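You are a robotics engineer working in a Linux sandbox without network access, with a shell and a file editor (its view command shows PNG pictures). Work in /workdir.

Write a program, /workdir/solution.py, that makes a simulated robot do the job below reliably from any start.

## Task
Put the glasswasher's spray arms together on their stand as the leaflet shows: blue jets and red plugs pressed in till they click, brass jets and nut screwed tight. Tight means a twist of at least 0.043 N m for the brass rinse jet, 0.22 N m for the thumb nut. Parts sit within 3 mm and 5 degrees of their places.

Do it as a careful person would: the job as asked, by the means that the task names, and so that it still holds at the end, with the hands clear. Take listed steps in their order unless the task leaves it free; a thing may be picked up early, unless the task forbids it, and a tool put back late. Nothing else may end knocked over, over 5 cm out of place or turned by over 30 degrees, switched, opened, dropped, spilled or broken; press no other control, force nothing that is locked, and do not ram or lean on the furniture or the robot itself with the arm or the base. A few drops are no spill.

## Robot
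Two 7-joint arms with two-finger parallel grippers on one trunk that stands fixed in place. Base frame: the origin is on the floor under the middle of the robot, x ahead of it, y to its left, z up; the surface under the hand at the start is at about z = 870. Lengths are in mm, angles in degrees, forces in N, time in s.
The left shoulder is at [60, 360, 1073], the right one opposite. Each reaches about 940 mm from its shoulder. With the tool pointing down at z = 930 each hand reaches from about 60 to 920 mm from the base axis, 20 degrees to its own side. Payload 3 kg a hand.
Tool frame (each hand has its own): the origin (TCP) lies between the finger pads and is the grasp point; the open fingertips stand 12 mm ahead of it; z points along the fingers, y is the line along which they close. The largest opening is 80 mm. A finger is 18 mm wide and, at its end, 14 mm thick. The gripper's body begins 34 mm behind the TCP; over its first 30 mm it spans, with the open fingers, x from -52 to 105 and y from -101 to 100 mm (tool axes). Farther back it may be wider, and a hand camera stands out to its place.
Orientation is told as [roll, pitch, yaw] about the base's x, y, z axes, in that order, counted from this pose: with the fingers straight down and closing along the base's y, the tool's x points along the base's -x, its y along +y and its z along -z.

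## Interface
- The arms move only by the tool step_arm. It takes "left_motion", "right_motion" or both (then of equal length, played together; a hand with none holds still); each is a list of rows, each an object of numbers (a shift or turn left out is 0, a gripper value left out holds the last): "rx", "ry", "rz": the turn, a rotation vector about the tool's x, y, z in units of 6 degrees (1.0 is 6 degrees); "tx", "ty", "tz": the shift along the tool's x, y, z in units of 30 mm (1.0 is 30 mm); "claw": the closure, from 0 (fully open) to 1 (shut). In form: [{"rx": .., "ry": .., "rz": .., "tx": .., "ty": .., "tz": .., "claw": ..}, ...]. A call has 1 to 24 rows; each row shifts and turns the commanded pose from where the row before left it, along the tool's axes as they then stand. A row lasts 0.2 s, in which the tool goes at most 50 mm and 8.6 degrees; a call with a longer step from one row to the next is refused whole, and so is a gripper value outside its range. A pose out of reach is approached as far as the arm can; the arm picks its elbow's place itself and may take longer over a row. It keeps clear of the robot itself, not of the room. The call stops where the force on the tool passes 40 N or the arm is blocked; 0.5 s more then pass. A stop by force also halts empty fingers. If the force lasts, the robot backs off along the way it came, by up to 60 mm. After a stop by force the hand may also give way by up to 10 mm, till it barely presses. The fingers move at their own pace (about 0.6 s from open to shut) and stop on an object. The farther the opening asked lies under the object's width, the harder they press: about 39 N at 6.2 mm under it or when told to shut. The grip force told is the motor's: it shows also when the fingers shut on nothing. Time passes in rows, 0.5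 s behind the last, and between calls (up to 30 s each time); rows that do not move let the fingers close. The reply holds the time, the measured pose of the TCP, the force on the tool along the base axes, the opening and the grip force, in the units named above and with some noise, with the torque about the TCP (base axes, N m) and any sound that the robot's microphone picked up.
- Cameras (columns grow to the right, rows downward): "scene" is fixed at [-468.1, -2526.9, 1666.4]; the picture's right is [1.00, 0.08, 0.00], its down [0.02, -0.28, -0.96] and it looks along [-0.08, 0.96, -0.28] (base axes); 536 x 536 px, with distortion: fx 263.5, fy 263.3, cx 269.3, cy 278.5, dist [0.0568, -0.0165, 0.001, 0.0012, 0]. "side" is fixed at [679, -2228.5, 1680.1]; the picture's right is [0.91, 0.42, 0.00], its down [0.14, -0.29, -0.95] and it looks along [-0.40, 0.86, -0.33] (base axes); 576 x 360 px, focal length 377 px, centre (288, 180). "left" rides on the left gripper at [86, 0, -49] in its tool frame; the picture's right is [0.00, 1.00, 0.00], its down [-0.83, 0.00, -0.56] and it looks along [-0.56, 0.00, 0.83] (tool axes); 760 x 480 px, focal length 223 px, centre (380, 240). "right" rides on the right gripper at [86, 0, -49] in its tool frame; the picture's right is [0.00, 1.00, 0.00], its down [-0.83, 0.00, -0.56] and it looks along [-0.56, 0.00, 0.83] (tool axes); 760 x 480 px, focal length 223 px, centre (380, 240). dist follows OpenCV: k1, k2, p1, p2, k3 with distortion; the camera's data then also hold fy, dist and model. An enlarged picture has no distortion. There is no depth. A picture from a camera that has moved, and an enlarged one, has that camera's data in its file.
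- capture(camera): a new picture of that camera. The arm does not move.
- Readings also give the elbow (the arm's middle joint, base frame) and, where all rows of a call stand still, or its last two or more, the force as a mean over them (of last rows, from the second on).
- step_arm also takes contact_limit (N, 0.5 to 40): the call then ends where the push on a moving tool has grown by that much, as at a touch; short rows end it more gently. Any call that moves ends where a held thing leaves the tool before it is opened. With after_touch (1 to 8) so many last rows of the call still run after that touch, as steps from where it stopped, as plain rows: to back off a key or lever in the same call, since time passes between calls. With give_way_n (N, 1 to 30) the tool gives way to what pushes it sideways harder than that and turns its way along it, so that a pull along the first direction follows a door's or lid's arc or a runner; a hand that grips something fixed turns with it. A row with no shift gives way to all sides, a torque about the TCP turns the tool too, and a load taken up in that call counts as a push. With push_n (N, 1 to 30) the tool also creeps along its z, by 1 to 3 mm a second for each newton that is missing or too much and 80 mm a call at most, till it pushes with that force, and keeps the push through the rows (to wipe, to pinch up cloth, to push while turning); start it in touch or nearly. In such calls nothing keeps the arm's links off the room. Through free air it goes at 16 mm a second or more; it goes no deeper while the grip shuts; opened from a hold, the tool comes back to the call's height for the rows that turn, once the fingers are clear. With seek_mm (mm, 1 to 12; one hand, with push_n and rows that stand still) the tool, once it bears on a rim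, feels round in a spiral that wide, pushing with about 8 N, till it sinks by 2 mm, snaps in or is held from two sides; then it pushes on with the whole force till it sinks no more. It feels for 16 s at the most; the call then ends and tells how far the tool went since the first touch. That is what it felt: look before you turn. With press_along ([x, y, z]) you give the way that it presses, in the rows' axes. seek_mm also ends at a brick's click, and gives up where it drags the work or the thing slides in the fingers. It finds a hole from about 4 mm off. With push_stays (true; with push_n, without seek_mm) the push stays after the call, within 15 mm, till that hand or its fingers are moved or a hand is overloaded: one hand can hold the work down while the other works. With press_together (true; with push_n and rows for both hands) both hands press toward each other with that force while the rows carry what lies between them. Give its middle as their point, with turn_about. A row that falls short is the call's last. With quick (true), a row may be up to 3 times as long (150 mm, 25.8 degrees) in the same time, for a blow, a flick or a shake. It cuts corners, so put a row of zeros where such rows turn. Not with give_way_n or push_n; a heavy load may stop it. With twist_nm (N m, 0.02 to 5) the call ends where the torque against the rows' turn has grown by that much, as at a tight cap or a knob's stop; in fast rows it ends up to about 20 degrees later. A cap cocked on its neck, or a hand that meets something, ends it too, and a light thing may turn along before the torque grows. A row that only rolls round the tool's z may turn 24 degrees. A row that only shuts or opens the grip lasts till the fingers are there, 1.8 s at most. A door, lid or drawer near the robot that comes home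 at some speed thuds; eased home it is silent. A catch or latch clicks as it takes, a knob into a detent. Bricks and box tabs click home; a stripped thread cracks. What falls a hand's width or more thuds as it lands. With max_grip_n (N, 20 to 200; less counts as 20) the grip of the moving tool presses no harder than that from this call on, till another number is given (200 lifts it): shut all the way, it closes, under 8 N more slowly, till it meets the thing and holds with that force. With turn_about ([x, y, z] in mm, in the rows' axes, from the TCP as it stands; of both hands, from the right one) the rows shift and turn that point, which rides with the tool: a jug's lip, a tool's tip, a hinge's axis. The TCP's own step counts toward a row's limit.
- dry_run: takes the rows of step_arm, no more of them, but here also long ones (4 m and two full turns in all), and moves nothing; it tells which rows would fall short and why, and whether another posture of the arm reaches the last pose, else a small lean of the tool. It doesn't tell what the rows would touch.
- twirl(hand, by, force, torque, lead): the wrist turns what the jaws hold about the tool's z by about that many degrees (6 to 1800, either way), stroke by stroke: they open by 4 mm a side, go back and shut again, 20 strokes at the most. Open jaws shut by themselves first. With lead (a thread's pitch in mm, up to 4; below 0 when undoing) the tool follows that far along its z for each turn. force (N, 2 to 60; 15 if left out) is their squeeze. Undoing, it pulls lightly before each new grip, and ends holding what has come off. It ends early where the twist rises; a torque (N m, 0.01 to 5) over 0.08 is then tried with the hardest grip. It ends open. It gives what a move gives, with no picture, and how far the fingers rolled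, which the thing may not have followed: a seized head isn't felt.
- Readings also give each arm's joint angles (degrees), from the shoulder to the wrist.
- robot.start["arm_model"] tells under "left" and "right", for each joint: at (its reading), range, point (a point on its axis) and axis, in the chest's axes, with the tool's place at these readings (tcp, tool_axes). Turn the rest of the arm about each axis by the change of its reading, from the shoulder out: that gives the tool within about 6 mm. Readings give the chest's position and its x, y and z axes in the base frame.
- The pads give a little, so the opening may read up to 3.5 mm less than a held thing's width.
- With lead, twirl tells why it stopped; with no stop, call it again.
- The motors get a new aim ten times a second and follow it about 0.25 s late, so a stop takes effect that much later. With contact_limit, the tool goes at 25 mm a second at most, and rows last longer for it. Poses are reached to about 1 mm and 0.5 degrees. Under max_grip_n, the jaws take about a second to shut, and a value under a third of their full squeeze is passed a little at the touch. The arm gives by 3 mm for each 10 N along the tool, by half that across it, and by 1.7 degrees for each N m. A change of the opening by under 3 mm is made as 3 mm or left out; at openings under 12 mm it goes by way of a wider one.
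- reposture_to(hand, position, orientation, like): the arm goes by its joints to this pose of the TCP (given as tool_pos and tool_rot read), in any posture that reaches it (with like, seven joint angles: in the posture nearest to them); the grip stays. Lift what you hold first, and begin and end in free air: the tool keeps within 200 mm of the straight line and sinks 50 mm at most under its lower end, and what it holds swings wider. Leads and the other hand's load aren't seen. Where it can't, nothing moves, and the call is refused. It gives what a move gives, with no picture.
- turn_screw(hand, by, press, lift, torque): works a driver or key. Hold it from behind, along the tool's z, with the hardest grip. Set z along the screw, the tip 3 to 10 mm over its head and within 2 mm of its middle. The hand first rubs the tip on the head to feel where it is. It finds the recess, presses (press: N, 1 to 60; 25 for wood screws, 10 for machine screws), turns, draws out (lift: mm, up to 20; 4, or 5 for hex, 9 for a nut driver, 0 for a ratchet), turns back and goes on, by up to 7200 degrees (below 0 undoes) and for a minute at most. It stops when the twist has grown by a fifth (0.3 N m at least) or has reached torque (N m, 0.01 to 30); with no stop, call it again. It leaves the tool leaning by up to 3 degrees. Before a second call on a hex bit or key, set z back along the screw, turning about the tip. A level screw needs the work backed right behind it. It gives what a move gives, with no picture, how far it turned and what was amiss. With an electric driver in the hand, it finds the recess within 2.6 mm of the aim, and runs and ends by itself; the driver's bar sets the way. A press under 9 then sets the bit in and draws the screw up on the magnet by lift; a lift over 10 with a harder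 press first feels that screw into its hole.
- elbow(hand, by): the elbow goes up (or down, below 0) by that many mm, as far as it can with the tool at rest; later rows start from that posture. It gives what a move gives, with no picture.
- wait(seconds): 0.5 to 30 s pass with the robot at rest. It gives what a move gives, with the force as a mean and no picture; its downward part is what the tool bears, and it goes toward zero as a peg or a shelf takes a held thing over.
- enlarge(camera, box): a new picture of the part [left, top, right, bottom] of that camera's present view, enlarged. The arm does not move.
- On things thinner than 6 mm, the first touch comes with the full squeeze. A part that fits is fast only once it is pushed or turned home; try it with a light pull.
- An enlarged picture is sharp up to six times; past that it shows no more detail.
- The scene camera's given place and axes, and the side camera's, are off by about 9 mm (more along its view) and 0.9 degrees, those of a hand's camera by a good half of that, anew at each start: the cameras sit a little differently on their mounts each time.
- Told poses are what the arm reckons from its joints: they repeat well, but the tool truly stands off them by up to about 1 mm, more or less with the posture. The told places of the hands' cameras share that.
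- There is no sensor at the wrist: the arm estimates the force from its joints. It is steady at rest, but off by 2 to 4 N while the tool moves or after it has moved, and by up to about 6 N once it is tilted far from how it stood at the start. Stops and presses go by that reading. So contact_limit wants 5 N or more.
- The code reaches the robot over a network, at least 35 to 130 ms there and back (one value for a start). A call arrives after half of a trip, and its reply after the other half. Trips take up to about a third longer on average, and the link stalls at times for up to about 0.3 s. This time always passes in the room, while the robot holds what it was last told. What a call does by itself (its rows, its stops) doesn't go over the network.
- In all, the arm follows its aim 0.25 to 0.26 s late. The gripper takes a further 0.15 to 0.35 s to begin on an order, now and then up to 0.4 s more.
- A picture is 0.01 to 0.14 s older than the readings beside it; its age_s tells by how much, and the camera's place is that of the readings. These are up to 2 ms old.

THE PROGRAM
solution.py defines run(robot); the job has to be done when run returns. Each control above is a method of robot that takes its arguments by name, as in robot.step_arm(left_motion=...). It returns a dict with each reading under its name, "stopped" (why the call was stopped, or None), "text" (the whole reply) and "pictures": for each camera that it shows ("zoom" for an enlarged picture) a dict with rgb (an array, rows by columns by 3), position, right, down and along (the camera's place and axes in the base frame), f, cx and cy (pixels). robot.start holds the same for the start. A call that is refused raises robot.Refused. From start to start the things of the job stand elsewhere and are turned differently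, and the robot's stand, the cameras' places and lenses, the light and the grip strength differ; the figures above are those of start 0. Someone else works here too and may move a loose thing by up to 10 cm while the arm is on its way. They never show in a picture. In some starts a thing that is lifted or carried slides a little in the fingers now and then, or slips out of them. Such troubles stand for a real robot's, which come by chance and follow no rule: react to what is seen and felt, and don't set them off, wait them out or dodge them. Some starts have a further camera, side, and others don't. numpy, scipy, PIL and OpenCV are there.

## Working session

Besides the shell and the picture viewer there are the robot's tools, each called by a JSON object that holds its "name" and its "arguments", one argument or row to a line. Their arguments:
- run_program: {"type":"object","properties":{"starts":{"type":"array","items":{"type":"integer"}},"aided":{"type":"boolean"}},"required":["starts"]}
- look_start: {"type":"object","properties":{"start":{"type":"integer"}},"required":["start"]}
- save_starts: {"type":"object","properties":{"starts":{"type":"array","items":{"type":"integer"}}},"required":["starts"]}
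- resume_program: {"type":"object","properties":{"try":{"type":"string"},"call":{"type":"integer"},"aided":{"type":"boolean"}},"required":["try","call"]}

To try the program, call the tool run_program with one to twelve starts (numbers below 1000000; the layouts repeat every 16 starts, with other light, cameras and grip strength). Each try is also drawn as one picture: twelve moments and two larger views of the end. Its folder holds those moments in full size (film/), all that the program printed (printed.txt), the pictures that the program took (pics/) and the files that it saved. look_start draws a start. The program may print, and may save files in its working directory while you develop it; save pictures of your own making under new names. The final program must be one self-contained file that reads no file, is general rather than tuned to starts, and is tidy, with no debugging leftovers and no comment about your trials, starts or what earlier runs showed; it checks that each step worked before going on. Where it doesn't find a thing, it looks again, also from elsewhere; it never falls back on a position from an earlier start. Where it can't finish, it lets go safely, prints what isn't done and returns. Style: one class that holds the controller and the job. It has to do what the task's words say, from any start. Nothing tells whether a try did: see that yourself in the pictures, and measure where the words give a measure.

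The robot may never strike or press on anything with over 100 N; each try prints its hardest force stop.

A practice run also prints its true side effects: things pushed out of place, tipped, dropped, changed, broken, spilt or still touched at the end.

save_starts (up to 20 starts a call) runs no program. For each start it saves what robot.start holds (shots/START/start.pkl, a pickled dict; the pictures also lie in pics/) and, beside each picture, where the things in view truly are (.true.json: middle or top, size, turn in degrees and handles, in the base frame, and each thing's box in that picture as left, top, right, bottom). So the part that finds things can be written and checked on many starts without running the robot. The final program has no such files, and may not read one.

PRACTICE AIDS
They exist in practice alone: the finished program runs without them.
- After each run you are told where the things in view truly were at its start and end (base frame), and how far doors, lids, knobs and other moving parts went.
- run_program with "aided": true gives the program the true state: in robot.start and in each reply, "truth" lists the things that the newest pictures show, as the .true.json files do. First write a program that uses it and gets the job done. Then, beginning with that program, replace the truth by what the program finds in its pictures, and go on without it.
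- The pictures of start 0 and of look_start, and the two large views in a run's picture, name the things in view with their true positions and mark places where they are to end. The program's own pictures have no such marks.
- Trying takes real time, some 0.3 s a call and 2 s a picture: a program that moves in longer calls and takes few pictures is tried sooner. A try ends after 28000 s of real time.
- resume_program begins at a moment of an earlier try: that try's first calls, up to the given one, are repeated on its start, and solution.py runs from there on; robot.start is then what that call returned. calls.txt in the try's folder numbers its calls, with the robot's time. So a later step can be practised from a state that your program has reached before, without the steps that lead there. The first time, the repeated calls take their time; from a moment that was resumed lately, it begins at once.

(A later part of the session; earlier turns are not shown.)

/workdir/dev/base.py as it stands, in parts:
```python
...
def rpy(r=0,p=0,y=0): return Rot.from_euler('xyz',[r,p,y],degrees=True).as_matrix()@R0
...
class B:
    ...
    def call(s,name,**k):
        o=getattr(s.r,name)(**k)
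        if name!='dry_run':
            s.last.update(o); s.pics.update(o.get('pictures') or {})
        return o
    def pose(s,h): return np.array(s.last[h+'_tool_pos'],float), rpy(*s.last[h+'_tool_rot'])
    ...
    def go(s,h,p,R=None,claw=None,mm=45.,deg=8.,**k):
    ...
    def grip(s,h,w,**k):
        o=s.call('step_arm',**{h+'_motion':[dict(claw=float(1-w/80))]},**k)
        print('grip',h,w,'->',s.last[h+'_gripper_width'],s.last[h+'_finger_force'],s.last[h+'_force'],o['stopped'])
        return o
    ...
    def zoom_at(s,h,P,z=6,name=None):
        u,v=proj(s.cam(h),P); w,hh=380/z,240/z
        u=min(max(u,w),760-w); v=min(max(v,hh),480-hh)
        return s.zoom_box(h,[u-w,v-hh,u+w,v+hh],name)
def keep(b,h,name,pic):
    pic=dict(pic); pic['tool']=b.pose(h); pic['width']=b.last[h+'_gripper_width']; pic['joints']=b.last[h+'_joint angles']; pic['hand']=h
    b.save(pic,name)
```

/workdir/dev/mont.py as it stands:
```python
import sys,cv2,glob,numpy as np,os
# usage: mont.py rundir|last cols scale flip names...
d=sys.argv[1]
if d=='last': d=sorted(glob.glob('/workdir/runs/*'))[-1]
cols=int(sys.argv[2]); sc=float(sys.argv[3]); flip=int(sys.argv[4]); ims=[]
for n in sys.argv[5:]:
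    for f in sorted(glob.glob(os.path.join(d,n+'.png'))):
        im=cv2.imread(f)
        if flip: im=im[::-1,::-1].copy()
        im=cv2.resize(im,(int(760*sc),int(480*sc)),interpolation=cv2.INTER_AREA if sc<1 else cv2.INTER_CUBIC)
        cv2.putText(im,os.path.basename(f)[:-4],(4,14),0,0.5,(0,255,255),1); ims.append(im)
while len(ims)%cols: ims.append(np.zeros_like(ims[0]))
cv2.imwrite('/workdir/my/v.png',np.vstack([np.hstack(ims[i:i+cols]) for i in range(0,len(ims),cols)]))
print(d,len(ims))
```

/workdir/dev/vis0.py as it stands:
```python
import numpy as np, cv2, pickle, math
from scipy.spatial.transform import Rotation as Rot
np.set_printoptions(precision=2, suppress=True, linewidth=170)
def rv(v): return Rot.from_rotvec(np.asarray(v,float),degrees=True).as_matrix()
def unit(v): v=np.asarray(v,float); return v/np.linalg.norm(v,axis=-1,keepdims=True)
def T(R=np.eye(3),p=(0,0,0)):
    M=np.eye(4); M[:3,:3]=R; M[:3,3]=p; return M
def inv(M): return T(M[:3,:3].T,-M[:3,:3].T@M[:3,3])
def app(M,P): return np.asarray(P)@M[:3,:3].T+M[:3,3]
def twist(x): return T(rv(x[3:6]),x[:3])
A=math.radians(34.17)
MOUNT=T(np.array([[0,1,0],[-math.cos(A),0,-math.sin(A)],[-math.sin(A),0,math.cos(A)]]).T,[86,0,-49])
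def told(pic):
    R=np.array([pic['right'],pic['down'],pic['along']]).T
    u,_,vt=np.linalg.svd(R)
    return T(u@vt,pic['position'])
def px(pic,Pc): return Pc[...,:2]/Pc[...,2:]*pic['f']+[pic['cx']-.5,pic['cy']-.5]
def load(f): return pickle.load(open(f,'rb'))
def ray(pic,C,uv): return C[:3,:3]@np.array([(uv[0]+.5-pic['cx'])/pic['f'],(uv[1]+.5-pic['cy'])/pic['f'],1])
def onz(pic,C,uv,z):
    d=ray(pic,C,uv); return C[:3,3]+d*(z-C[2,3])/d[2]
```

View /workdir/my/v.png

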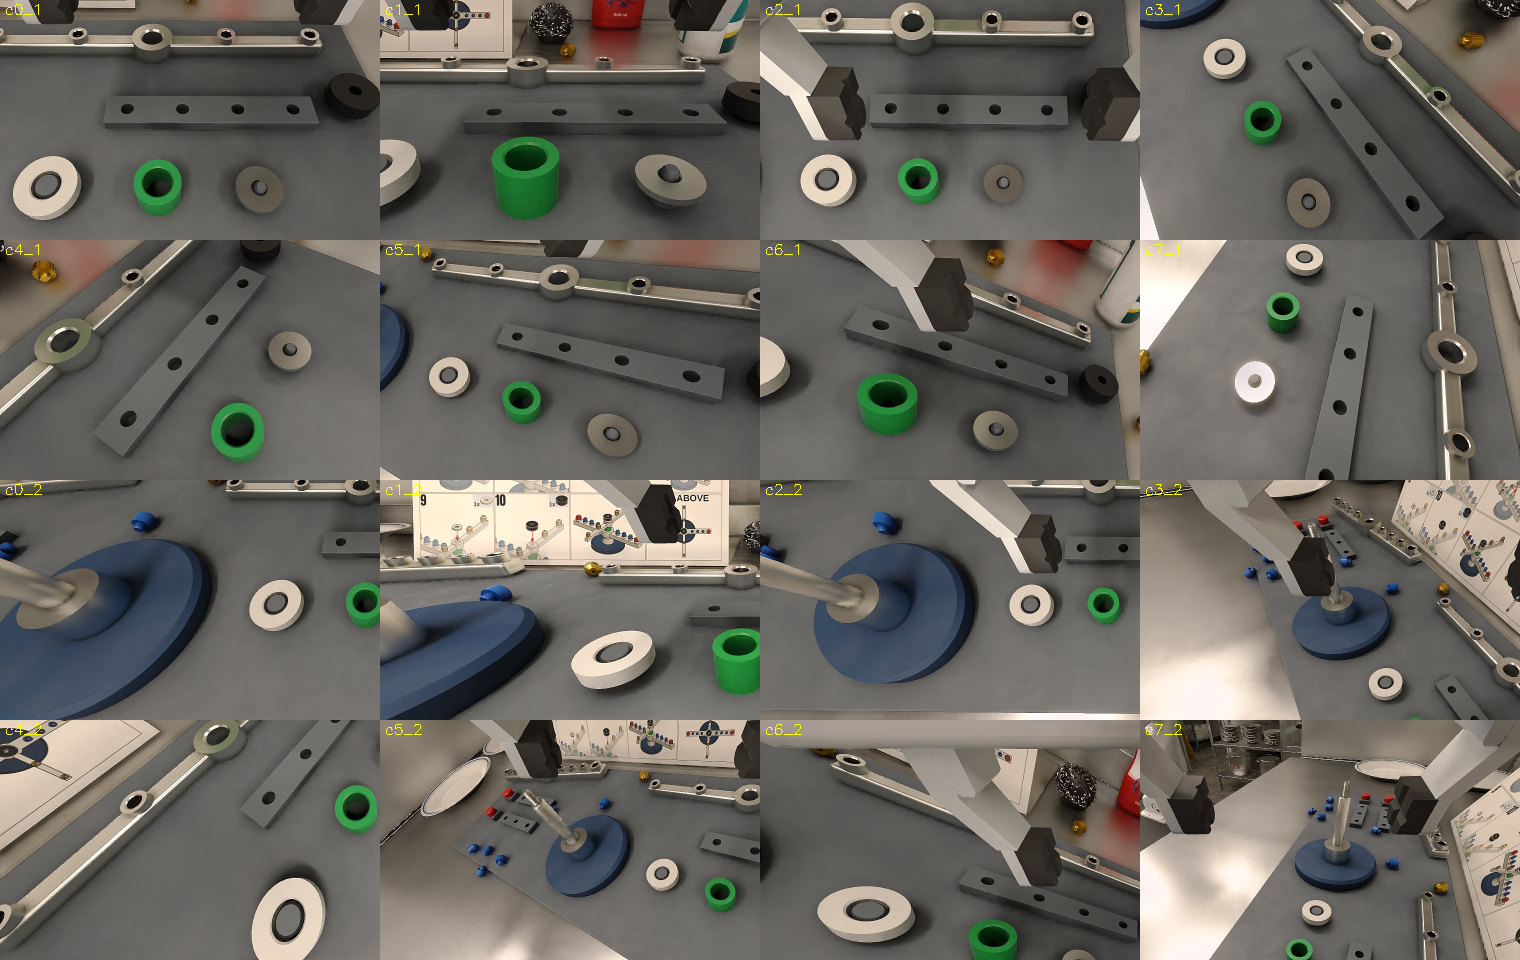

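```bash
cd /workdir; cat > dev/fit0.py <<'EOF'
from vis0 import *
from scipy.optimize import least_squares
class Lathe:
    """profile: closed polygon of (r,z), counter-clockwise."""
    def __init__(s,prof,at=(0,0,0),skip=()):
        s.prof=np.array(prof,float); s.at=np.array(at,float); s.skip=skip
        s.z0=s.prof[:,1].min()-1
        g=np.zeros((int((np.ptp(s.prof[:,1])+2)*10),int(s.prof[:,0].max()*10+10)),np.uint8)
        cv2.fillPoly(g,[np.round((s.prof-[0,s.z0])*160).astype(np.int32)],1,shift=4)
        s.grid=cv2.erode(g,np.ones((5,5),np.uint8))>0
    def inside(s,P):
        Q=P-s.at; i=np.clip(((Q[...,2]-s.z0)*10+.5).astype(int),0,s.grid.shape[0]-1); j=np.minimum((np.hypot(Q[...,0],Q[...,1])*10+.5).astype(int),s.grid.shape[1]-1)
        return s.grid[i,j]
    def edges(s,eye):
        e=eye-s.at; out=[]; n=len(s.prof)
        for i,(r,z) in enumerate(s.prof):
            if r>0 and i not in s.skip:
                for a in np.linspace(0,2*np.pi,int(24+2*r),endpoint=False): out.append((i,i,0,a))
            j=(i+1)%n; r2,z2=s.prof[j]
            if z2>z and (i not in s.skip or j not in s.skip):
                c=(r+(r2-r)/(z2-z)*(e[2]-z))/np.hypot(e[0],e[1])
                if abs(c)<1:
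                    m=int(min(max(3,(z2-z)*1.2),25))
                    for sg in (-1,1):
                        for t in (np.arange(m)+.5)/m: out.append((i,j,t,np.arctan2(e[1],e[0])+sg*np.arccos(c)))
        return np.array(out)
    def points(s,E,prof=None):
        prof=s.prof if prof is None else prof
        i,j,t,a=E[:,0].astype(int),E[:,1].astype(int),E[:,2:3],E[:,3]
        rz=prof[i]*(1-t)+prof[j]*t; d=prof[j]-prof[i]
        P=np.c_[rz[:,0]*np.cos(a),rz[:,0]*np.sin(a),rz[:,1]]+s.at
        D=np.where((i==j)[:,None],np.c_[-np.sin(a),np.cos(a),0*a],np.c_[d[:,0]*np.cos(a),d[:,0]*np.sin(a),d[:,1]])
        return P,unit(D)
def visible(parts,P,eye):
    d=unit(eye-P); t=np.r_[np.arange(.4,12,.4),np.arange(12,140,1.5)]
    Q=P[:,None]+d[:,None]*t[None,:,None]; hid=np.zeros(len(P),bool)
    for p in parts: hid|=p.inside(Q).any(1)
    return ~hid
def feat(pic):
    if 'F' not in pic: pic['F']=cv2.GaussianBlur(np.sqrt(pic['rgb'].astype(np.float32))*16,(0,0),.8)
    return pic['F']
def search(pic,uv,nrm,L):
    s=np.arange(-L-1,L+1.01,.5); tan=np.c_[-nrm[:,1],nrm[:,0]]; v=0
    for k in (-1.5,0,1.5):
        q=(uv[:,None]+nrm[:,None]*s[None,:,None]+tan[:,None]*k).astype(np.float32)
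        v=v+cv2.remap(feat(pic),q[...,0],q[...,1],cv2.INTER_LINEAR,borderMode=cv2.BORDER_REPLICATE)/3
    g=np.linalg.norm(v[:,2:]-v[:,:-2],axis=2); s=s[1:-1]
    pk=(g[:,1:-1]>=g[:,2:])&(g[:,1:-1]>g[:,:-2])
    k=np.argmax(g[:,1:-1]*pk*np.exp(-(s[1:-1]/L)**2*1.5),1)+1; r=np.arange(len(uv))
    a,b,c=g[r,k-1],g[r,k],g[r,k+1]
    off=s[k]+.5*np.clip((a-c)/(2*(a-2*b+c)-1e-6),-.5,.5)
    return off,np.clip((b-3)/10,0,1)*pk[r,k-1]
def observe(pic,parts,M,L):
    eye=inv(M)[:3,3]; out=[]
    for part in parts:
        E=part.edges(eye); P,D=part.points(E); Pc=app(M,P); uv=px(pic,Pc)
        ok=(Pc[:,2]>20)&(uv[:,0]>3)&(uv[:,0]<756)&(uv[:,1]>3)&(uv[:,1]<476)
        if not ok.any(): continue
        ok[ok]=visible(parts,P[ok],eye)
        if not ok.any(): continue
        E,P,D,uv=E[ok],P[ok],D[ok],uv[ok]
        t=unit(px(pic,app(M,P+.1*D))-uv); n=np.c_[t[:,1],-t[:,0]]
        off,w=search(pic,uv,n,L)
        out.append((part,E,uv+n*off[:,None],n,w,uv))
    return out
def draw(pic,obs,im=None):
    im=pic['rgb'][:,:,::-1].copy() if im is None else im
    for part,E,q,n,w,uv in obs:
        for a,b,ww in zip(uv,q,w):
            cv2.circle(im,tuple(np.round(a*16).astype(int)),12,(0,0,255) if ww<.3 or np.linalg.norm(a-b)>1.5 else (0,255,255),-1,cv2.LINE_AA,4)
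    return im
def tile(ims,cols,sc,name='/workdir/my/v.png',flip=True):
    ims=[cv2.resize(np.ascontiguousarray(i[::-1,::-1] if flip else i),None,fx=sc,fy=sc,interpolation=cv2.INTER_AREA) for i in ims]
    while len(ims)%cols: ims.append(0*ims[0])
    cv2.imwrite(name,np.vstack([np.hstack(ims[i:i+cols]) for i in range(0,len(ims),cols)]))
EOF
cat > /tmp/cal.py <<'EOF'
import sys,glob; sys.path.insert(0,'dev')
from fit0 import *
pics=[load(f) for f in sorted(glob.glob('runs/007_start0/c?_1.pkl'))]
# sleeve top face centre by colour -> rough calibration
ring=Lathe([(8.5,0),(18,0),(18,8),(9.5,8),(8.5,7)],(710,-100,887),skip=(0,))
sleeve=Lathe([(8.5,0),(13.5,0),(13.5,22),(9.5,22),(8.5,21)],(710,-165,878),skip=(0,))
washer=Lathe([(4.5,0),(14,0),(14,3),(4.5,3)],(710,-225,887),skip=(0,))
holes=[Lathe([(4.2,0),(6,0),(6,9),(4.2,9)],(770,-140-40*i,878),skip=(0,1,2)) for i in range(4)]
parts=[ring,sleeve,washer]+holes
def gmask(p):
    r,g,b=np.moveaxis(p['rgb'].astype(float),2,0); m=(g>1.5*r)&(g>1.3*b)&(g>30)
    c=max(cv2.findContours(m.astype(np.uint8),0,1)[0],key=cv2.contourArea); x,y,w,h=cv2.boundingRect(c); return np.array([x,y,x+w-1,y+h-1])
a=np.linspace(0,6.283,60); SP=np.vstack([np.c_[710+13.5*np.cos(a),-165+13.5*np.sin(a),0*a+z] for z in (878,900)])
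bx=[gmask(p) for p in pics]
for mode in ('told','tool'):
    cam=lambda p: told(p) if mode=='told' else T(p['tool'][1],p['tool'][0])@MOUNT
    def r0(x):
        o=[]
        for p,b in zip(pics,bx):
            uv=px(p,app(inv(cam(p)@twist(x)),SP)); o+=list(np.r_[uv.min(0),uv.max(0)]-b)
        return np.r_[o,x/[5,5,5,.5,.5,.5]]
    x=least_squares(r0,np.zeros(6),loss='soft_l1').x; print(mode,x)
    X=np.r_[x,np.zeros(3*len(pics))]
    Mf=lambda X,k: inv(T(p=X[6+3*k:9+3*k])@cam(pics[k])@twist(X[:6]))
    for L in (10,6,4,3):
        obs=[observe(p,parts,Mf(X,k),L) for k,p in enumerate(pics)]
        def res(X):
            o=[X[6:]/.1]
            for k,p in enumerate(pics):
                for part,E,q,n,w,uv in obs[k]:
                    r=((px(p,app(Mf(X,k),part.points(E)[0]))-q)*n).sum(1); o.append(w*r/np.sqrt(1+(r/(L/4))**2))
            return np.concatenate(o)
        X=least_squares(res,X).x
    print(X[:6]); print(X[6:].reshape(-1,3))
tile([draw(p,o) for p,o in zip(pics,obs)][:4],2,1)
EOF
python3 /tmp/cal.py
```

```text
told [ 4.13 -0.45 -1.59 -0.27 -0.01 -0.19]
[ 4.39 -0.1  -0.93 -0.11 -0.09 -0.34]
[[ 0.08  0.27  0.03]
 [ 0.09 -0.05 -0.39]
 [ 0.34  0.2   0.14]
 [ 0.62 -0.07  0.  ]
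 [ 0.16  0.98 -0.19]
 [ 0.24  0.25  0.01]
 [ 0.33  0.44  0.31]
 [ 0.91 -0.04 -0.23]]
tool [ 4.2  -1.07 -1.59 -0.34  0.02 -0.21]
[ 4.06 -0.67 -1.51 -0.2   0.05 -0.3 ]
[[-0.15  0.21  0.03]
 [ 0.03  0.18  0.01]
 [-0.26  0.07 -0.11]
 [ 0.08  0.27  0.03]
 [-0.6   0.35 -0.14]
 [-0.08  0.15 -0.03]
 [ 0.27  0.02  0.24]
 [ 0.13  0.39  0.22]]
```

View /workdir/my/v.png

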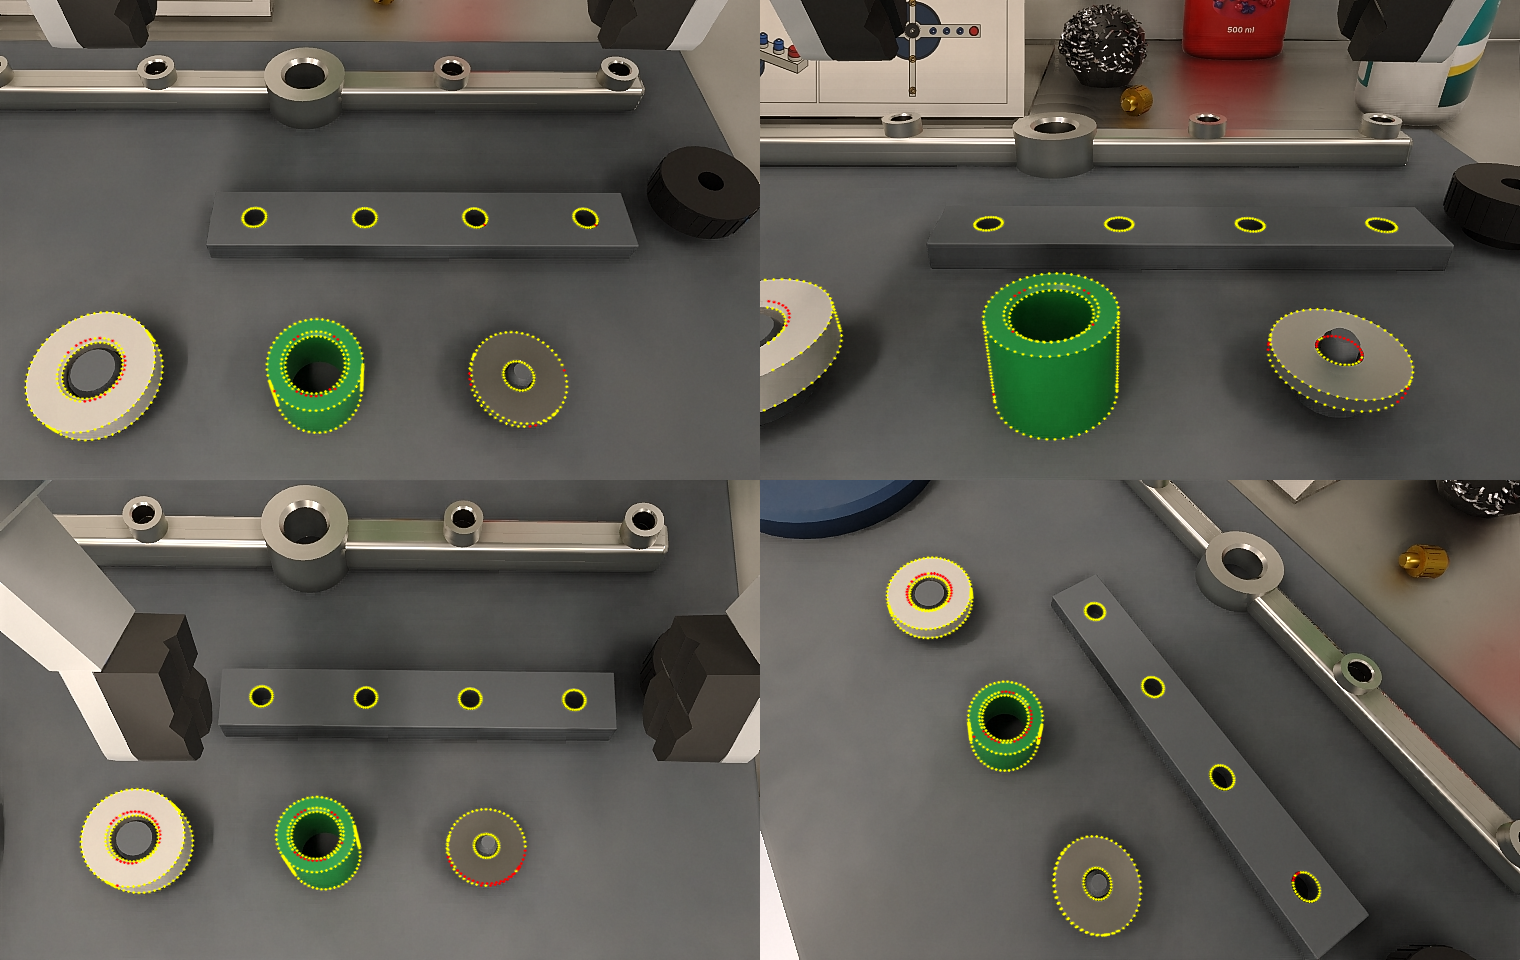

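```bash
cd /workdir; cat > dev/e1.py <<'EOF'
def run(robot):
    b=B(robot)
    def at(h,p,r): b.go(h,p,rpy(*r)); b.call('wait',seconds=0.5)
    def z(h,P,zz,n): keep(b,h,n,b.zoom_at(h,P,zz))
    b.go('left',[450,400,1150],rpy(0,0,0)); h='right'
    at(h,[620,-90,990],(0,-25,50)); z(h,[710,10,935],2.5,'st0'); z(h,[710,10,990],6,'st1')
    at(h,[600,10,1000],(0,-25,0)); z(h,[710,10,935],2.5,'st2'); z(h,[710,10,990],6,'st3')
    at(h,[690,0,1050],(0,0,30)); z(h,[710,10,935],2.5,'st4'); z(h,[710,10,990],6,'st5')
    at(h,[660,-230,1000],(0,0,0))
    at(h,[660,-230,940],(0,0,0)); z(h,[622,-242,885],6,'bj0')
    at(h,[620,-240,930],(0,-20,-60)); z(h,[622,-242,885],6,'bj1')
    at(h,[760,-310,950],(0,-20,0)); z(h,[775,-305,890],6,'nut0'); z(h,[764,-363,877],6,'bj2')
    at(h,[740,-310,930],(0,-25,0)); z(h,[775,-305,890],6,'nut1')
    at(h,[790,-310,970],(0,10,-40)); z(h,[775,-305,890],6,'nut2'); z(h,[840,-290,895],6,'na0')
    at(h,[820,-190,950],(0,-10,0)); z(h,[840,-155,890],6,'na1'); z(h,[840,-220,890],6,'na2');z(h,[840,-190,890],1.7,'na3')
    at(h,[800,-200,960],(0,0,70)); z(h,[840,-155,890],6,'na4'); z(h,[840,-220,890],6,'na5');z(h,[840,-155,890],2.5,'na6')
    b.go(h,[550,-300,1100],rpy(0,0,0)); h='left'
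    k=0
    for p,r in (([740,240,1000],(0,0,0)),([720,240,960],(0,-25,0)),([700,240,1000],(0,25,0)),([720,220,1050],(0,0,60)),([720,260,1000],(0,0,-60)),([700,270,1000],(-20,0,30))):
        at(h,p,r); z(h,[742,250,887],2.5,f'lc{k}'); k+=1
    at(h,[680,260,940],(0,0,0)); z(h,[643,241,885],6,'pj0'); z(h,[633,287,885],6,'pj1'); z(h,[715,325,890],6,'pl0')
    at(h,[640,240,930],(0,-15,-80)); z(h,[643,241,885],6,'pj2'); z(h,[640,184,885],6,'pj3');z(h,[633,287,885],6,'pj4')
    at(h,[700,325,940],(0,-25,0)); z(h,[715,325,890],6,'pl1')
    at(h,[730,325,960],(0,10,40)); z(h,[715,325,890],6,'pl2')
    at(h,[820,290,955],(0,-10,0)); z(h,[846,256,890],5,'wa0'); z(h,[836,330,895],5,'wa1'); z(h,[828,385,895],6,'wa2'); z(h,[846,256,890],1.5,'wa3')
    at(h,[820,310,965],(0,0,-70)); z(h,[846,256,890],5,'wa4'); z(h,[836,330,895],5,'wa5'); z(h,[828,385,895],6,'wa6'); z(h,[846,256,890],1.5,'wa7')
    b.go(h,[500,250,1000],rpy(0,0,0))
    for w in (80,20):
        b.grip(h,w); b.call('wait',seconds=0.5)
        p,R=b.pose(h)
        for sgn in (-1,1):
            keep(b,h,f'f{w}_{sgn+1}',b.zoom_at(h,p+R@[0,sgn*(w/2+8),-5],4))
EOF
cat dev/base.py dev/e1.py > solution.py
```

```text
(no output)
```

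{"name": "run_program", "arguments": {
  "starts": [0]
}}

```text
start 0: the program ran to its end; ended at 92 s after 98 calls; force stops 0; side effects: none; picture: runs/008_start0/film.png
truly, at the start (base frame, mm): thrust ring middle [710.0, -100.0, 891.0], turned -90.0 degrees; wide wash arm middle [846.0, 256.0, 889.0], turned -82.0 degrees; spacer sleeve middle [710.0, -165.0, 889.0], turned -90.0 degrees; narrow rinse arm middle [840.0, -155.0, 887.0], turned -90.0 degrees; spindle washer middle [710.0, -225.0, 888.0], turned -90.0 degrees; push-in jet middle [643.0, 241.0, 885.0], turned 26.0 degrees; push-in jet middle [633.0, 287.0, 885.0], turned 180.0 degrees; push-in jet middle [758.0, 161.0, 885.0], turned -103.0 degrees; push-in jet middle [640.0, 184.0, 885.0], turned 179.0 degrees; push-in jet middle [608.0, 220.0, 879.0], turned -159.0 degrees; push-in jet middle [794.0, 54.0, 885.0], turned 173.0 degrees; flush plug middle [715.0, 325.0, 889.0], turned -90.0 degrees; flush plug middle [770.0, 325.0, 889.0], turned -90.0 degrees; brass rinse jet middle [863.0, 14.0, 885.0], turned -146.0 degrees; brass rinse jet middle [929.0, -193.0, 877.0], turned -35.0 degrees; brass rinse jet middle [622.0, -242.0, 885.0], turned -81.0 degrees
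truly, at the end (base frame, mm): thrust ring middle [710.0, -100.0, 891.0], turned -90.0 degrees; wide wash arm middle [846.0, 256.0, 889.0], turned -82.0 degrees; spacer sleeve middle [710.0, -165.0, 889.0], turned -90.0 degrees; narrow rinse arm middle [840.0, -155.0, 887.0], turned -90.0 degrees; spindle washer middle [710.0, -225.0, 888.0], turned -90.0 degrees; push-in jet middle [643.0, 241.0, 885.0], turned 26.0 degrees; push-in jet middle [633.0, 287.0, 885.0], turned 180.0 degrees; push-in jet middle [758.0, 161.0, 885.0], turned -103.0 degrees; push-in jet middle [640.0, 184.0, 885.0], turned 179.0 degrees; push-in jet middle [608.0, 220.0, 879.0], turned -159.0 degrees; push-in jet middle [794.0, 54.0, 885.0], turned 173.0 degrees; flush plug middle [715.0, 325.0, 889.0], turned -90.0 degrees; flush plug middle [770.0, 325.0, 889.0], turned -90.0 degrees; brass rinse jet middle [863.0, 14.0, 885.0], turned -146.0 degrees; brass rinse jet middle [929.0, -193.0, 877.0], turned -35.0 degrees; brass rinse jet middle [622.0, -242.0, 885.0], turned -81.0 degrees
 [ 0.  -1.5  1.3] [ 0.27 -0.1  -0.07] F [-0.7, 0.6, -0.7] w 79.9 None t 7.4
go right [ 690    0 1050] err [-0.6  1.2 -0.4] [-0.24  0.21  0.3 ] F [-1.2, 1.6, 1.4] w 79.9 None t 10.3
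go right [ 660 -230 1000] err [ 0.5  0.2 -0.6] [0.2 0.  0. ] F [0.7, 1.1, -0.4] w 79.9 None t 13.6
go right [ 660 -230  940] err [ 0.2 -1.   0.1] [0.2 0.  0.1] F [0.2, 2.2, 1.4] w 79.9 None t 15.8
go right [ 620 -240  930] err [0.3 0.1 0.7] [-0.26 -0.15 -0.3 ] F [-1.1, 2.6, -0.6] w 79.9 None t 19.2
go right [ 760 -310  950] err [ 0.2 -0.6 -0.1] [0.19 0.   0.47] F [-1.9, 1.1, 0.1] w 79.9 None t 22.6
go right [ 740 -310  930] err [0.1 0.3 0.9] [-0.27  0.4   0.07] F [-1.3, 1.2, 0.0] w 79.9 None t 25.0
go right [ 790 -310  970] err [-0.1  0.1 -1.1] [-0.17  0.41 -0.33] F [0.4, 1.2, 0.2] w 79.9 None t 28.2
go right [ 820 -190  950] err [0.6 0.5 1. ] [ 0.1  -0.2   0.12] F [-1.2, 0.3, -0.4] w 79.9 None t 31.4
go right [ 800 -200  960] err [ 0.  -0.4 -0.3] [-0.15  0.16  0.3 ] F [0.3, 2.4, -0.5] w 79.9 None t 35.3
go right [ 550 -300 1100] err [-0.6 -1.3 -1.2] [ 0.1 -0.3 -0.1] F [-1.6, 2.4, 0.5] w 79.9 None t 39.2
go left [ 740  240 1000] err [-0.4 -0.2  1.1] [ 0.1  0.2 -0. ] F [-1.3, 1.2, 0.4] w 79.9 None t 41.6
go left [720 240 960] err [ 0.7 -0.2  0.4] [0.09 0.   0.14] F [0.3, 0.9, -0.8] w 79.9 None t 44.4
go left [ 700  240 1000] err [-0.5  0.5 -0.1] [-0.18 -0.2  -0.22] F [0.6, 3.3, 1.6] w 79.9 None t 47.8
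go left [ 720  220 1050] err [ 0.3  0.7 -0.4] [0.15 0.26 0.3 ] F [-0.8, 1.4, -1.0] w 79.9 None t 51.5
go left [ 720  260 1000] err [-0.5  0.5  0.1] [0.04 0.14 0.  ] F [-1.5, 0.4, 1.2] w 79.9 None t 56.6
go left [ 700  270 1000] err [-0.1 -0.2  0.6] [-0.16 -0.32 -0.1 ] F [0.5, -1.4, 1.4] w 79.9 None t 60.8
go left [680 260 940] err [ 0.3 -0.4 -0.2] [ 0.1  0.1 -0. ] F [0.2, 1.1, 1.2] w 79.9 None t 63.8
go left [640 240 930] err [ 0.1 -0.1 -0.1] [-0.15 -0.32 -0.12] F [-1.3, 0.9, 1.4] w 79.9 None t 68.1
go left [700 325 940] err [ 0.1 -0.1  0.7] [-0.09  0.2   0.06] F [-0.3, 0.7, 0.1] w 79.9 None t 72.4
go left [730 325 960] err [-0.2  0.  -0.7] [ 0.2  -0.09 -0.02] F [0.5, 0.7, 0.6] w 79.9 None t 75.8
go left [820 290 955] err [0.3 1.4 0.5] [-0.3   0.1   0.05] F [-1.9, 1.3, 2.0] w 79.9 None t 78.8
go left [820 310 965] err [ 0.1 -0.9 -0.5] [ 0.22 -0.03 -0.2 ] F [0.1, 1.1, 0.7] w 79.9 None t 82.9
go left [ 500  250 1000] err [-0.5  0.5  0.9] [ 0.2 -0.2  0.2] F [-1.1, 0.3, 1.0] w 79.9 None t 86.9
grip left 80 -> 79.9 0.0 [-1.3, 1.1, 0.4] None
grip left 20 -> 20.5 0.0 [-1.3, 1.1, 0.5] None
```

```bash
cd /workdir; python3 dev/mont.py last 6 0.35 1 st? bj? nut? na? pj? pl? wa?
```

```text
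/workdir/runs/008_start0 36
```

View /workdir/my/v.png

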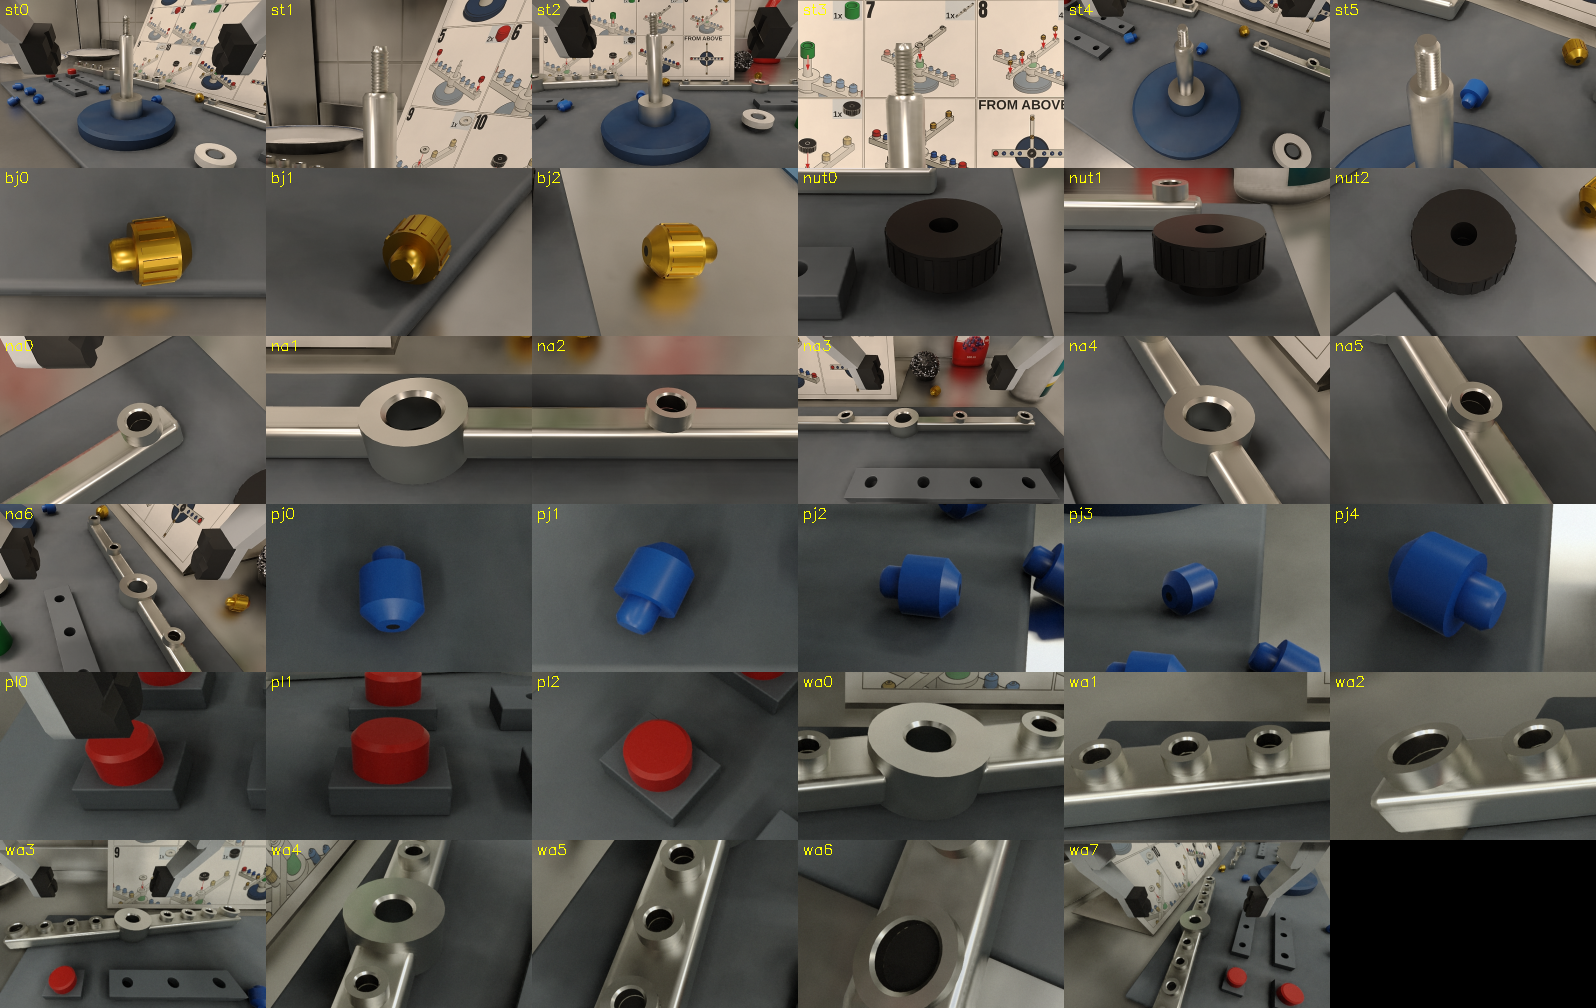

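```bash
cd /workdir; cat >> dev/fit0.py <<'EOF'
CAL={'right':np.array([4.06,-0.67,-1.51,-0.2,0.05,-0.3])}
def cam(p,d=None): return T(p['tool'][1],p['tool'][0])@MOUNT@twist(CAL[p['hand']] if d is None else d)
def rect(p,O,ex,ey,xr,yr,s,step=5,C=None):
    C=cam(p) if C is None else C
    xs=np.arange(xr[0],xr[1],1/s); ys=np.arange(yr[1],yr[0],-1/s)
    P=np.asarray(O,float)+xs[None,:,None]*np.asarray(ex,float)+ys[:,None,None]*np.asarray(ey,float)
    uv=px(p,app(inv(C),P)).astype(np.float32)
    im=cv2.remap(p['rgb'][:,:,::-1].copy(),uv[...,0],uv[...,1],cv2.INTER_LINEAR); ov=im.copy()
    for x in range(int(np.ceil(xr[0]/step))*step,int(xr[1]),step):
        u=int(round((x-xr[0])*s)); cv2.line(ov,(u,0),(u,9999),(0,255,255),1); cv2.putText(im,str(x),(u+1,10),0,.33,(0,0,255))
    for y in range(int(np.ceil(yr[0]/step))*step,int(yr[1]),step):
        v=int(round((yr[1]-y)*s)); cv2.line(ov,(0,v),(9999,v),(0,255,255),1); cv2.putText(im,str(y),(0,v-1),0,.33,(0,0,255))
    return cv2.addWeighted(im,.75,ov,.25,0)
def side(p,O,xr,yr,s,step=5):
    d=unit((np.asarray(O)-cam(p)[:3,3])*[1,1,0]); return rect(p,[O[0],O[1],0],[d[1],-d[0],0],[0,0,1],xr,yr,s,step)
def dimfit(pics,parts,pose,x0,sig,free,Ls=(12,8,5,4,3),nuis=.3):
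    """free: list of (name, [(part,vertex,coord),...]); vertex=-1 -> offset coordinate with sign"""
    n=len(x0); m=len(free); X=np.r_[x0,np.zeros(m+3*len(pics))]
    Mf=lambda X,k: inv(T(p=X[n+m+3*k:n+m+3*k+3])@cam(pics[k]))@pose(X[:n],k)
    for L in Ls:
        obs=[observe(p,parts,Mf(X,k),L) for k,p in enumerate(pics)]
        def profs(X):
            pr={id(p):p.prof.copy() for p in parts}
            for (nm,l),d in zip(free,X[n:n+m]):
                for p,v,c in l: pr[id(p)][v,c]+=d
            return pr
        def res(X):
            o=[X[n+m:]/nuis*3,(X[:n]-x0)/sig*3,X[n:n+m]*2]; pr=profs(X)
            for k,p in enumerate(pics):
                for part,E,q,nn,w,uv in obs[k]:
                    r=((px(p,app(Mf(X,k),part.points(E,pr[id(part)])[0]))-q)*nn).sum(1); o.append(w*r/(1+(r/(L/4))**2)**.35)
            return np.concatenate(o)
        X=least_squares(res,X,max_nfev=12).x; pr=profs(X)
        for p in parts: p.__init__(pr[id(p)],p.at,p.skip)
        X[n:n+m]=0
    print('pose',X[:n]); print('nuis',X[n+m:])
    print({nm:round(float(l[0][0].prof[l[0][1],l[0][2]]),2) for nm,l in free})
    return [draw(p,observe(p,parts,Mf(X,k),3)) for k,p in enumerate(pics)]
EOF
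cat > /tmp/cal.py <<'EOF'
import sys,glob; sys.path.insert(0,'dev')
from fit0 import *
pics=[load(f) for f in sorted(glob.glob('runs/008_start0/lc?.pkl'))]
holes=[Lathe([(4.2,0),(6,0),(6,9),(4.2,9)],(x,190+40*i,878),skip=(0,1,2)) for i in range(3) for x in (715,770)]
plugs=[Lathe([(0,0),(10.5,0),(10.5,8.5),(9,10),(0,10)],(x,325,887)) for x in (715,770)]
parts=holes
H=np.array([h.at+[0,0,9] for h in holes])
def score(x):
    s=0
    for p in pics:
        if 'D' not in p:
            g=p['rgb'].astype(np.float32).mean(2); p['D']=cv2.GaussianBlur(g,(0,0),20)/(cv2.GaussianBlur(g,(0,0),6)+1)
        uv=px(p,app(inv(cam(p,np.r_[x,0,0,0])),H)).astype(np.float32)
        s+=cv2.remap(p['D'],uv[None,:,0],uv[None,:,1],cv2.INTER_LINEAR,borderValue=1).clip(0,1.5).sum()
    return s
import itertools
x=np.r_[max(itertools.product(range(-8,9,1),repeat=3),key=lambda x:score(np.array(x))),0,0,0]; print(x)
X=np.r_[x,np.zeros(3*len(pics))]
Mf=lambda X,k: inv(T(p=X[6+3*k:9+3*k])@cam(pics[k],X[:6]))
for L in (10,8,6,4,3):
    obs=[observe(p,parts,Mf(X,k),L) for k,p in enumerate(pics)]
    def res(X):
        o=[X[6:]/.1]
        for k,p in enumerate(pics):
            for part,E,q,n,w,uv in obs[k]:
                r=((px(p,app(Mf(X,k),part.points(E)[0]))-q)*n).sum(1); o.append(w*r/np.sqrt(1+(r/(L/4))**2))
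        return np.concatenate(o)
    X=least_squares(res,X).x
print(X[:6]); print(X[6:].reshape(-1,3))
CAL['left']=X[:6]
L=lambda n: load(f'runs/008_start0/{n}.pkl')
a=[side(L('st0'),[710,10,935],(-70,70),(870,1020),5,10),side(L('st2'),[710,10,935],(-70,70),(870,1020),5,10)]
tile(a,2,1,flip=False)
EOF
python3 /tmp/cal.py
```

```text
[-3  1 -1  0  0  0]
[-2.83 -0.78  1.19 -0.47  0.24  0.12]
[[-0.05  0.   -0.03]
 [ 0.04  0.07  0.04]
 [ 0.02 -0.04  0.02]
 [-0.14 -0.04 -0.05]
 [-0.04 -0.03  0.01]
 [ 0.11 -0.01  0.06]]
```

View /workdir/my/v.png

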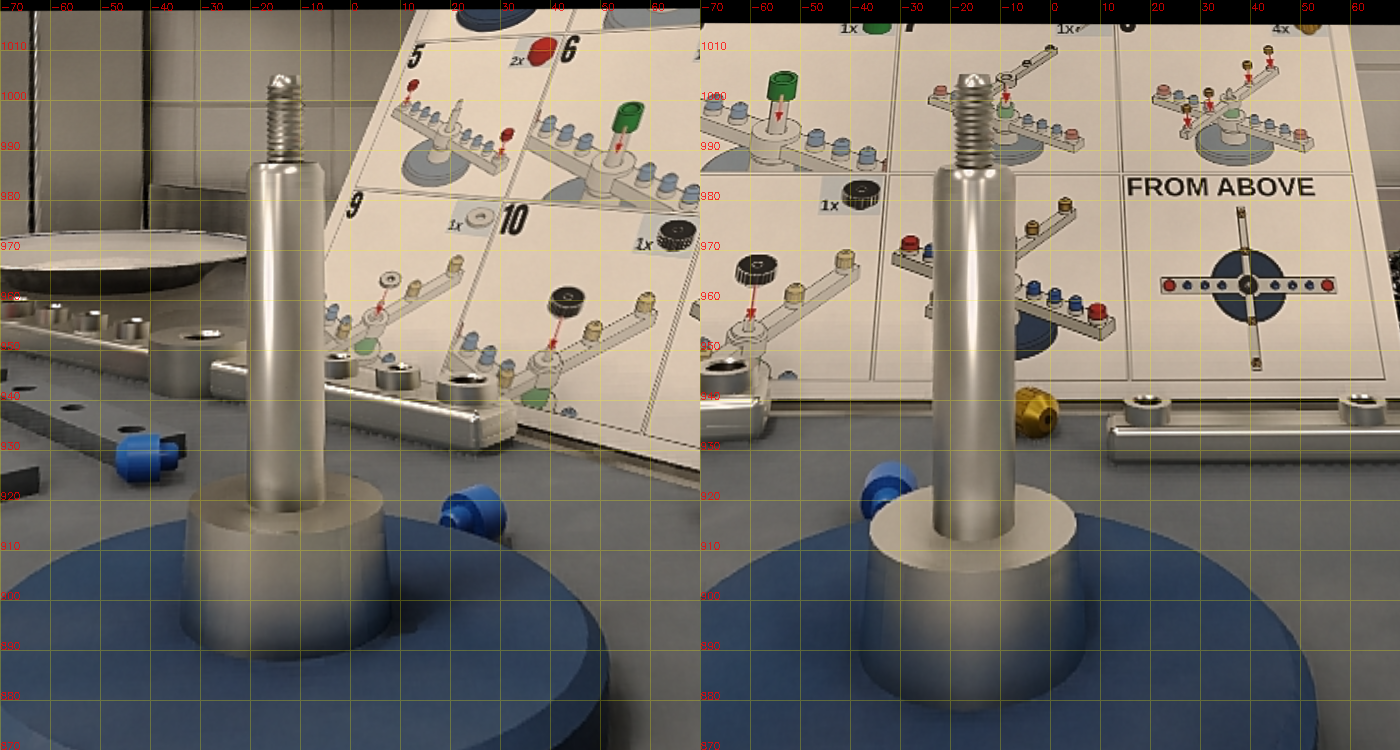

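```bash
cd /workdir; cat >> dev/fit0.py <<'EOF'
CAL['left']=np.array([-2.83,-0.78,1.19,-0.47,0.24,0.12])
L8=lambda n: load(f'/workdir/runs/008_start0/{n}.pkl')
EOF
cat > /tmp/t.py <<'EOF'
import sys,glob; sys.path.insert(0,'dev')
from fit0 import *
st=Lathe([(0,0),(70,0),(70,13),(66,16),(22,16),(20,38),(8,38),(8,107),(6.5,108.5),(4,108.5),(4,125),(3,127),(0,127)],skip=())
pics=[L8(n) for n in ('st0','st2','st4','st1','st3','st5')]
free=[('R',[(st,1,0),(st,2,0)]),('h1',[(st,2,1)]),('R2',[(st,3,0)]),('h2',[(st,3,1),(st,4,1)]),('c0',[(st,4,0)]),('c1',[(st,5,0)]),('hc',[(st,5,1),(st,6,1)]),('rs',[(st,6,0),(st,7,0)]),('hs',[(st,7,1)]),('rs2',[(st,8,0)]),('hs2',[(st,8,1),(st,9,1)]),('rt',[(st,9,0),(st,10,0)]),('ht',[(st,10,1)]),('rt2',[(st,11,0)]),('ht2',[(st,11,1),(st,12,1)])]
ims=dimfit(pics,[st],lambda x,k:T(p=x),np.array([700,25,878.]),np.array([5,5,.05]),free,Ls=(16,12,8,5,4,3))
tile(ims,3,.7)
a=[side(L8('st1'),[700,25,935],(-15,15),(975,1010),15,5),side(L8('st3'),[700,25,935],(-15,15),(975,1010),15,5)]
tile(a,2,1,'my/v2.png',flip=False)
EOF
python3 /tmp/t.py
cat > /tmp/t2.py <<'EOF'
import sys,glob; sys.path.insert(0,'dev')
from fit0 import *
a=[]
c,s=np.cos(np.radians(-82)),np.sin(np.radians(-82))
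im=rect(L8('wa3'),[846,256,898],[c,s,0],[-s,c,0],(-160,160),(-30,30),5,10); a.append(im)
im=rect(L8('na3'),[840,-155,896],[0,-1,0],[1,0,0],(-160,160),(-30,30),5,10); a.append(im)
tile(a,1,1,'my/v3.png',flip=False)
EOF
python3 /tmp/t2.py
```

```text
pose [705.23  24.9  877.99]
nuis [-0.01  0.29  0.19  0.14 -0.12 -0.01 -0.1  -0.15  0.14 -0.08  0.06  0.11 -0.   -0.04 -0.1   0.04 -0.04  0.03]
{'R': 65.09, 'h1': 12.84, 'R2': 65.08, 'h2': 12.85, 'c0': 20.42, 'c1': 20.01, 'hc': 39.86, 'rs': 8.01, 'hs': 109.44, 'rs2': 6.62, 'hs2': 109.26, 'rt': 3.53, 'ht': 125.01, 'rt2': 0.32, 'ht2': 127.28}
```

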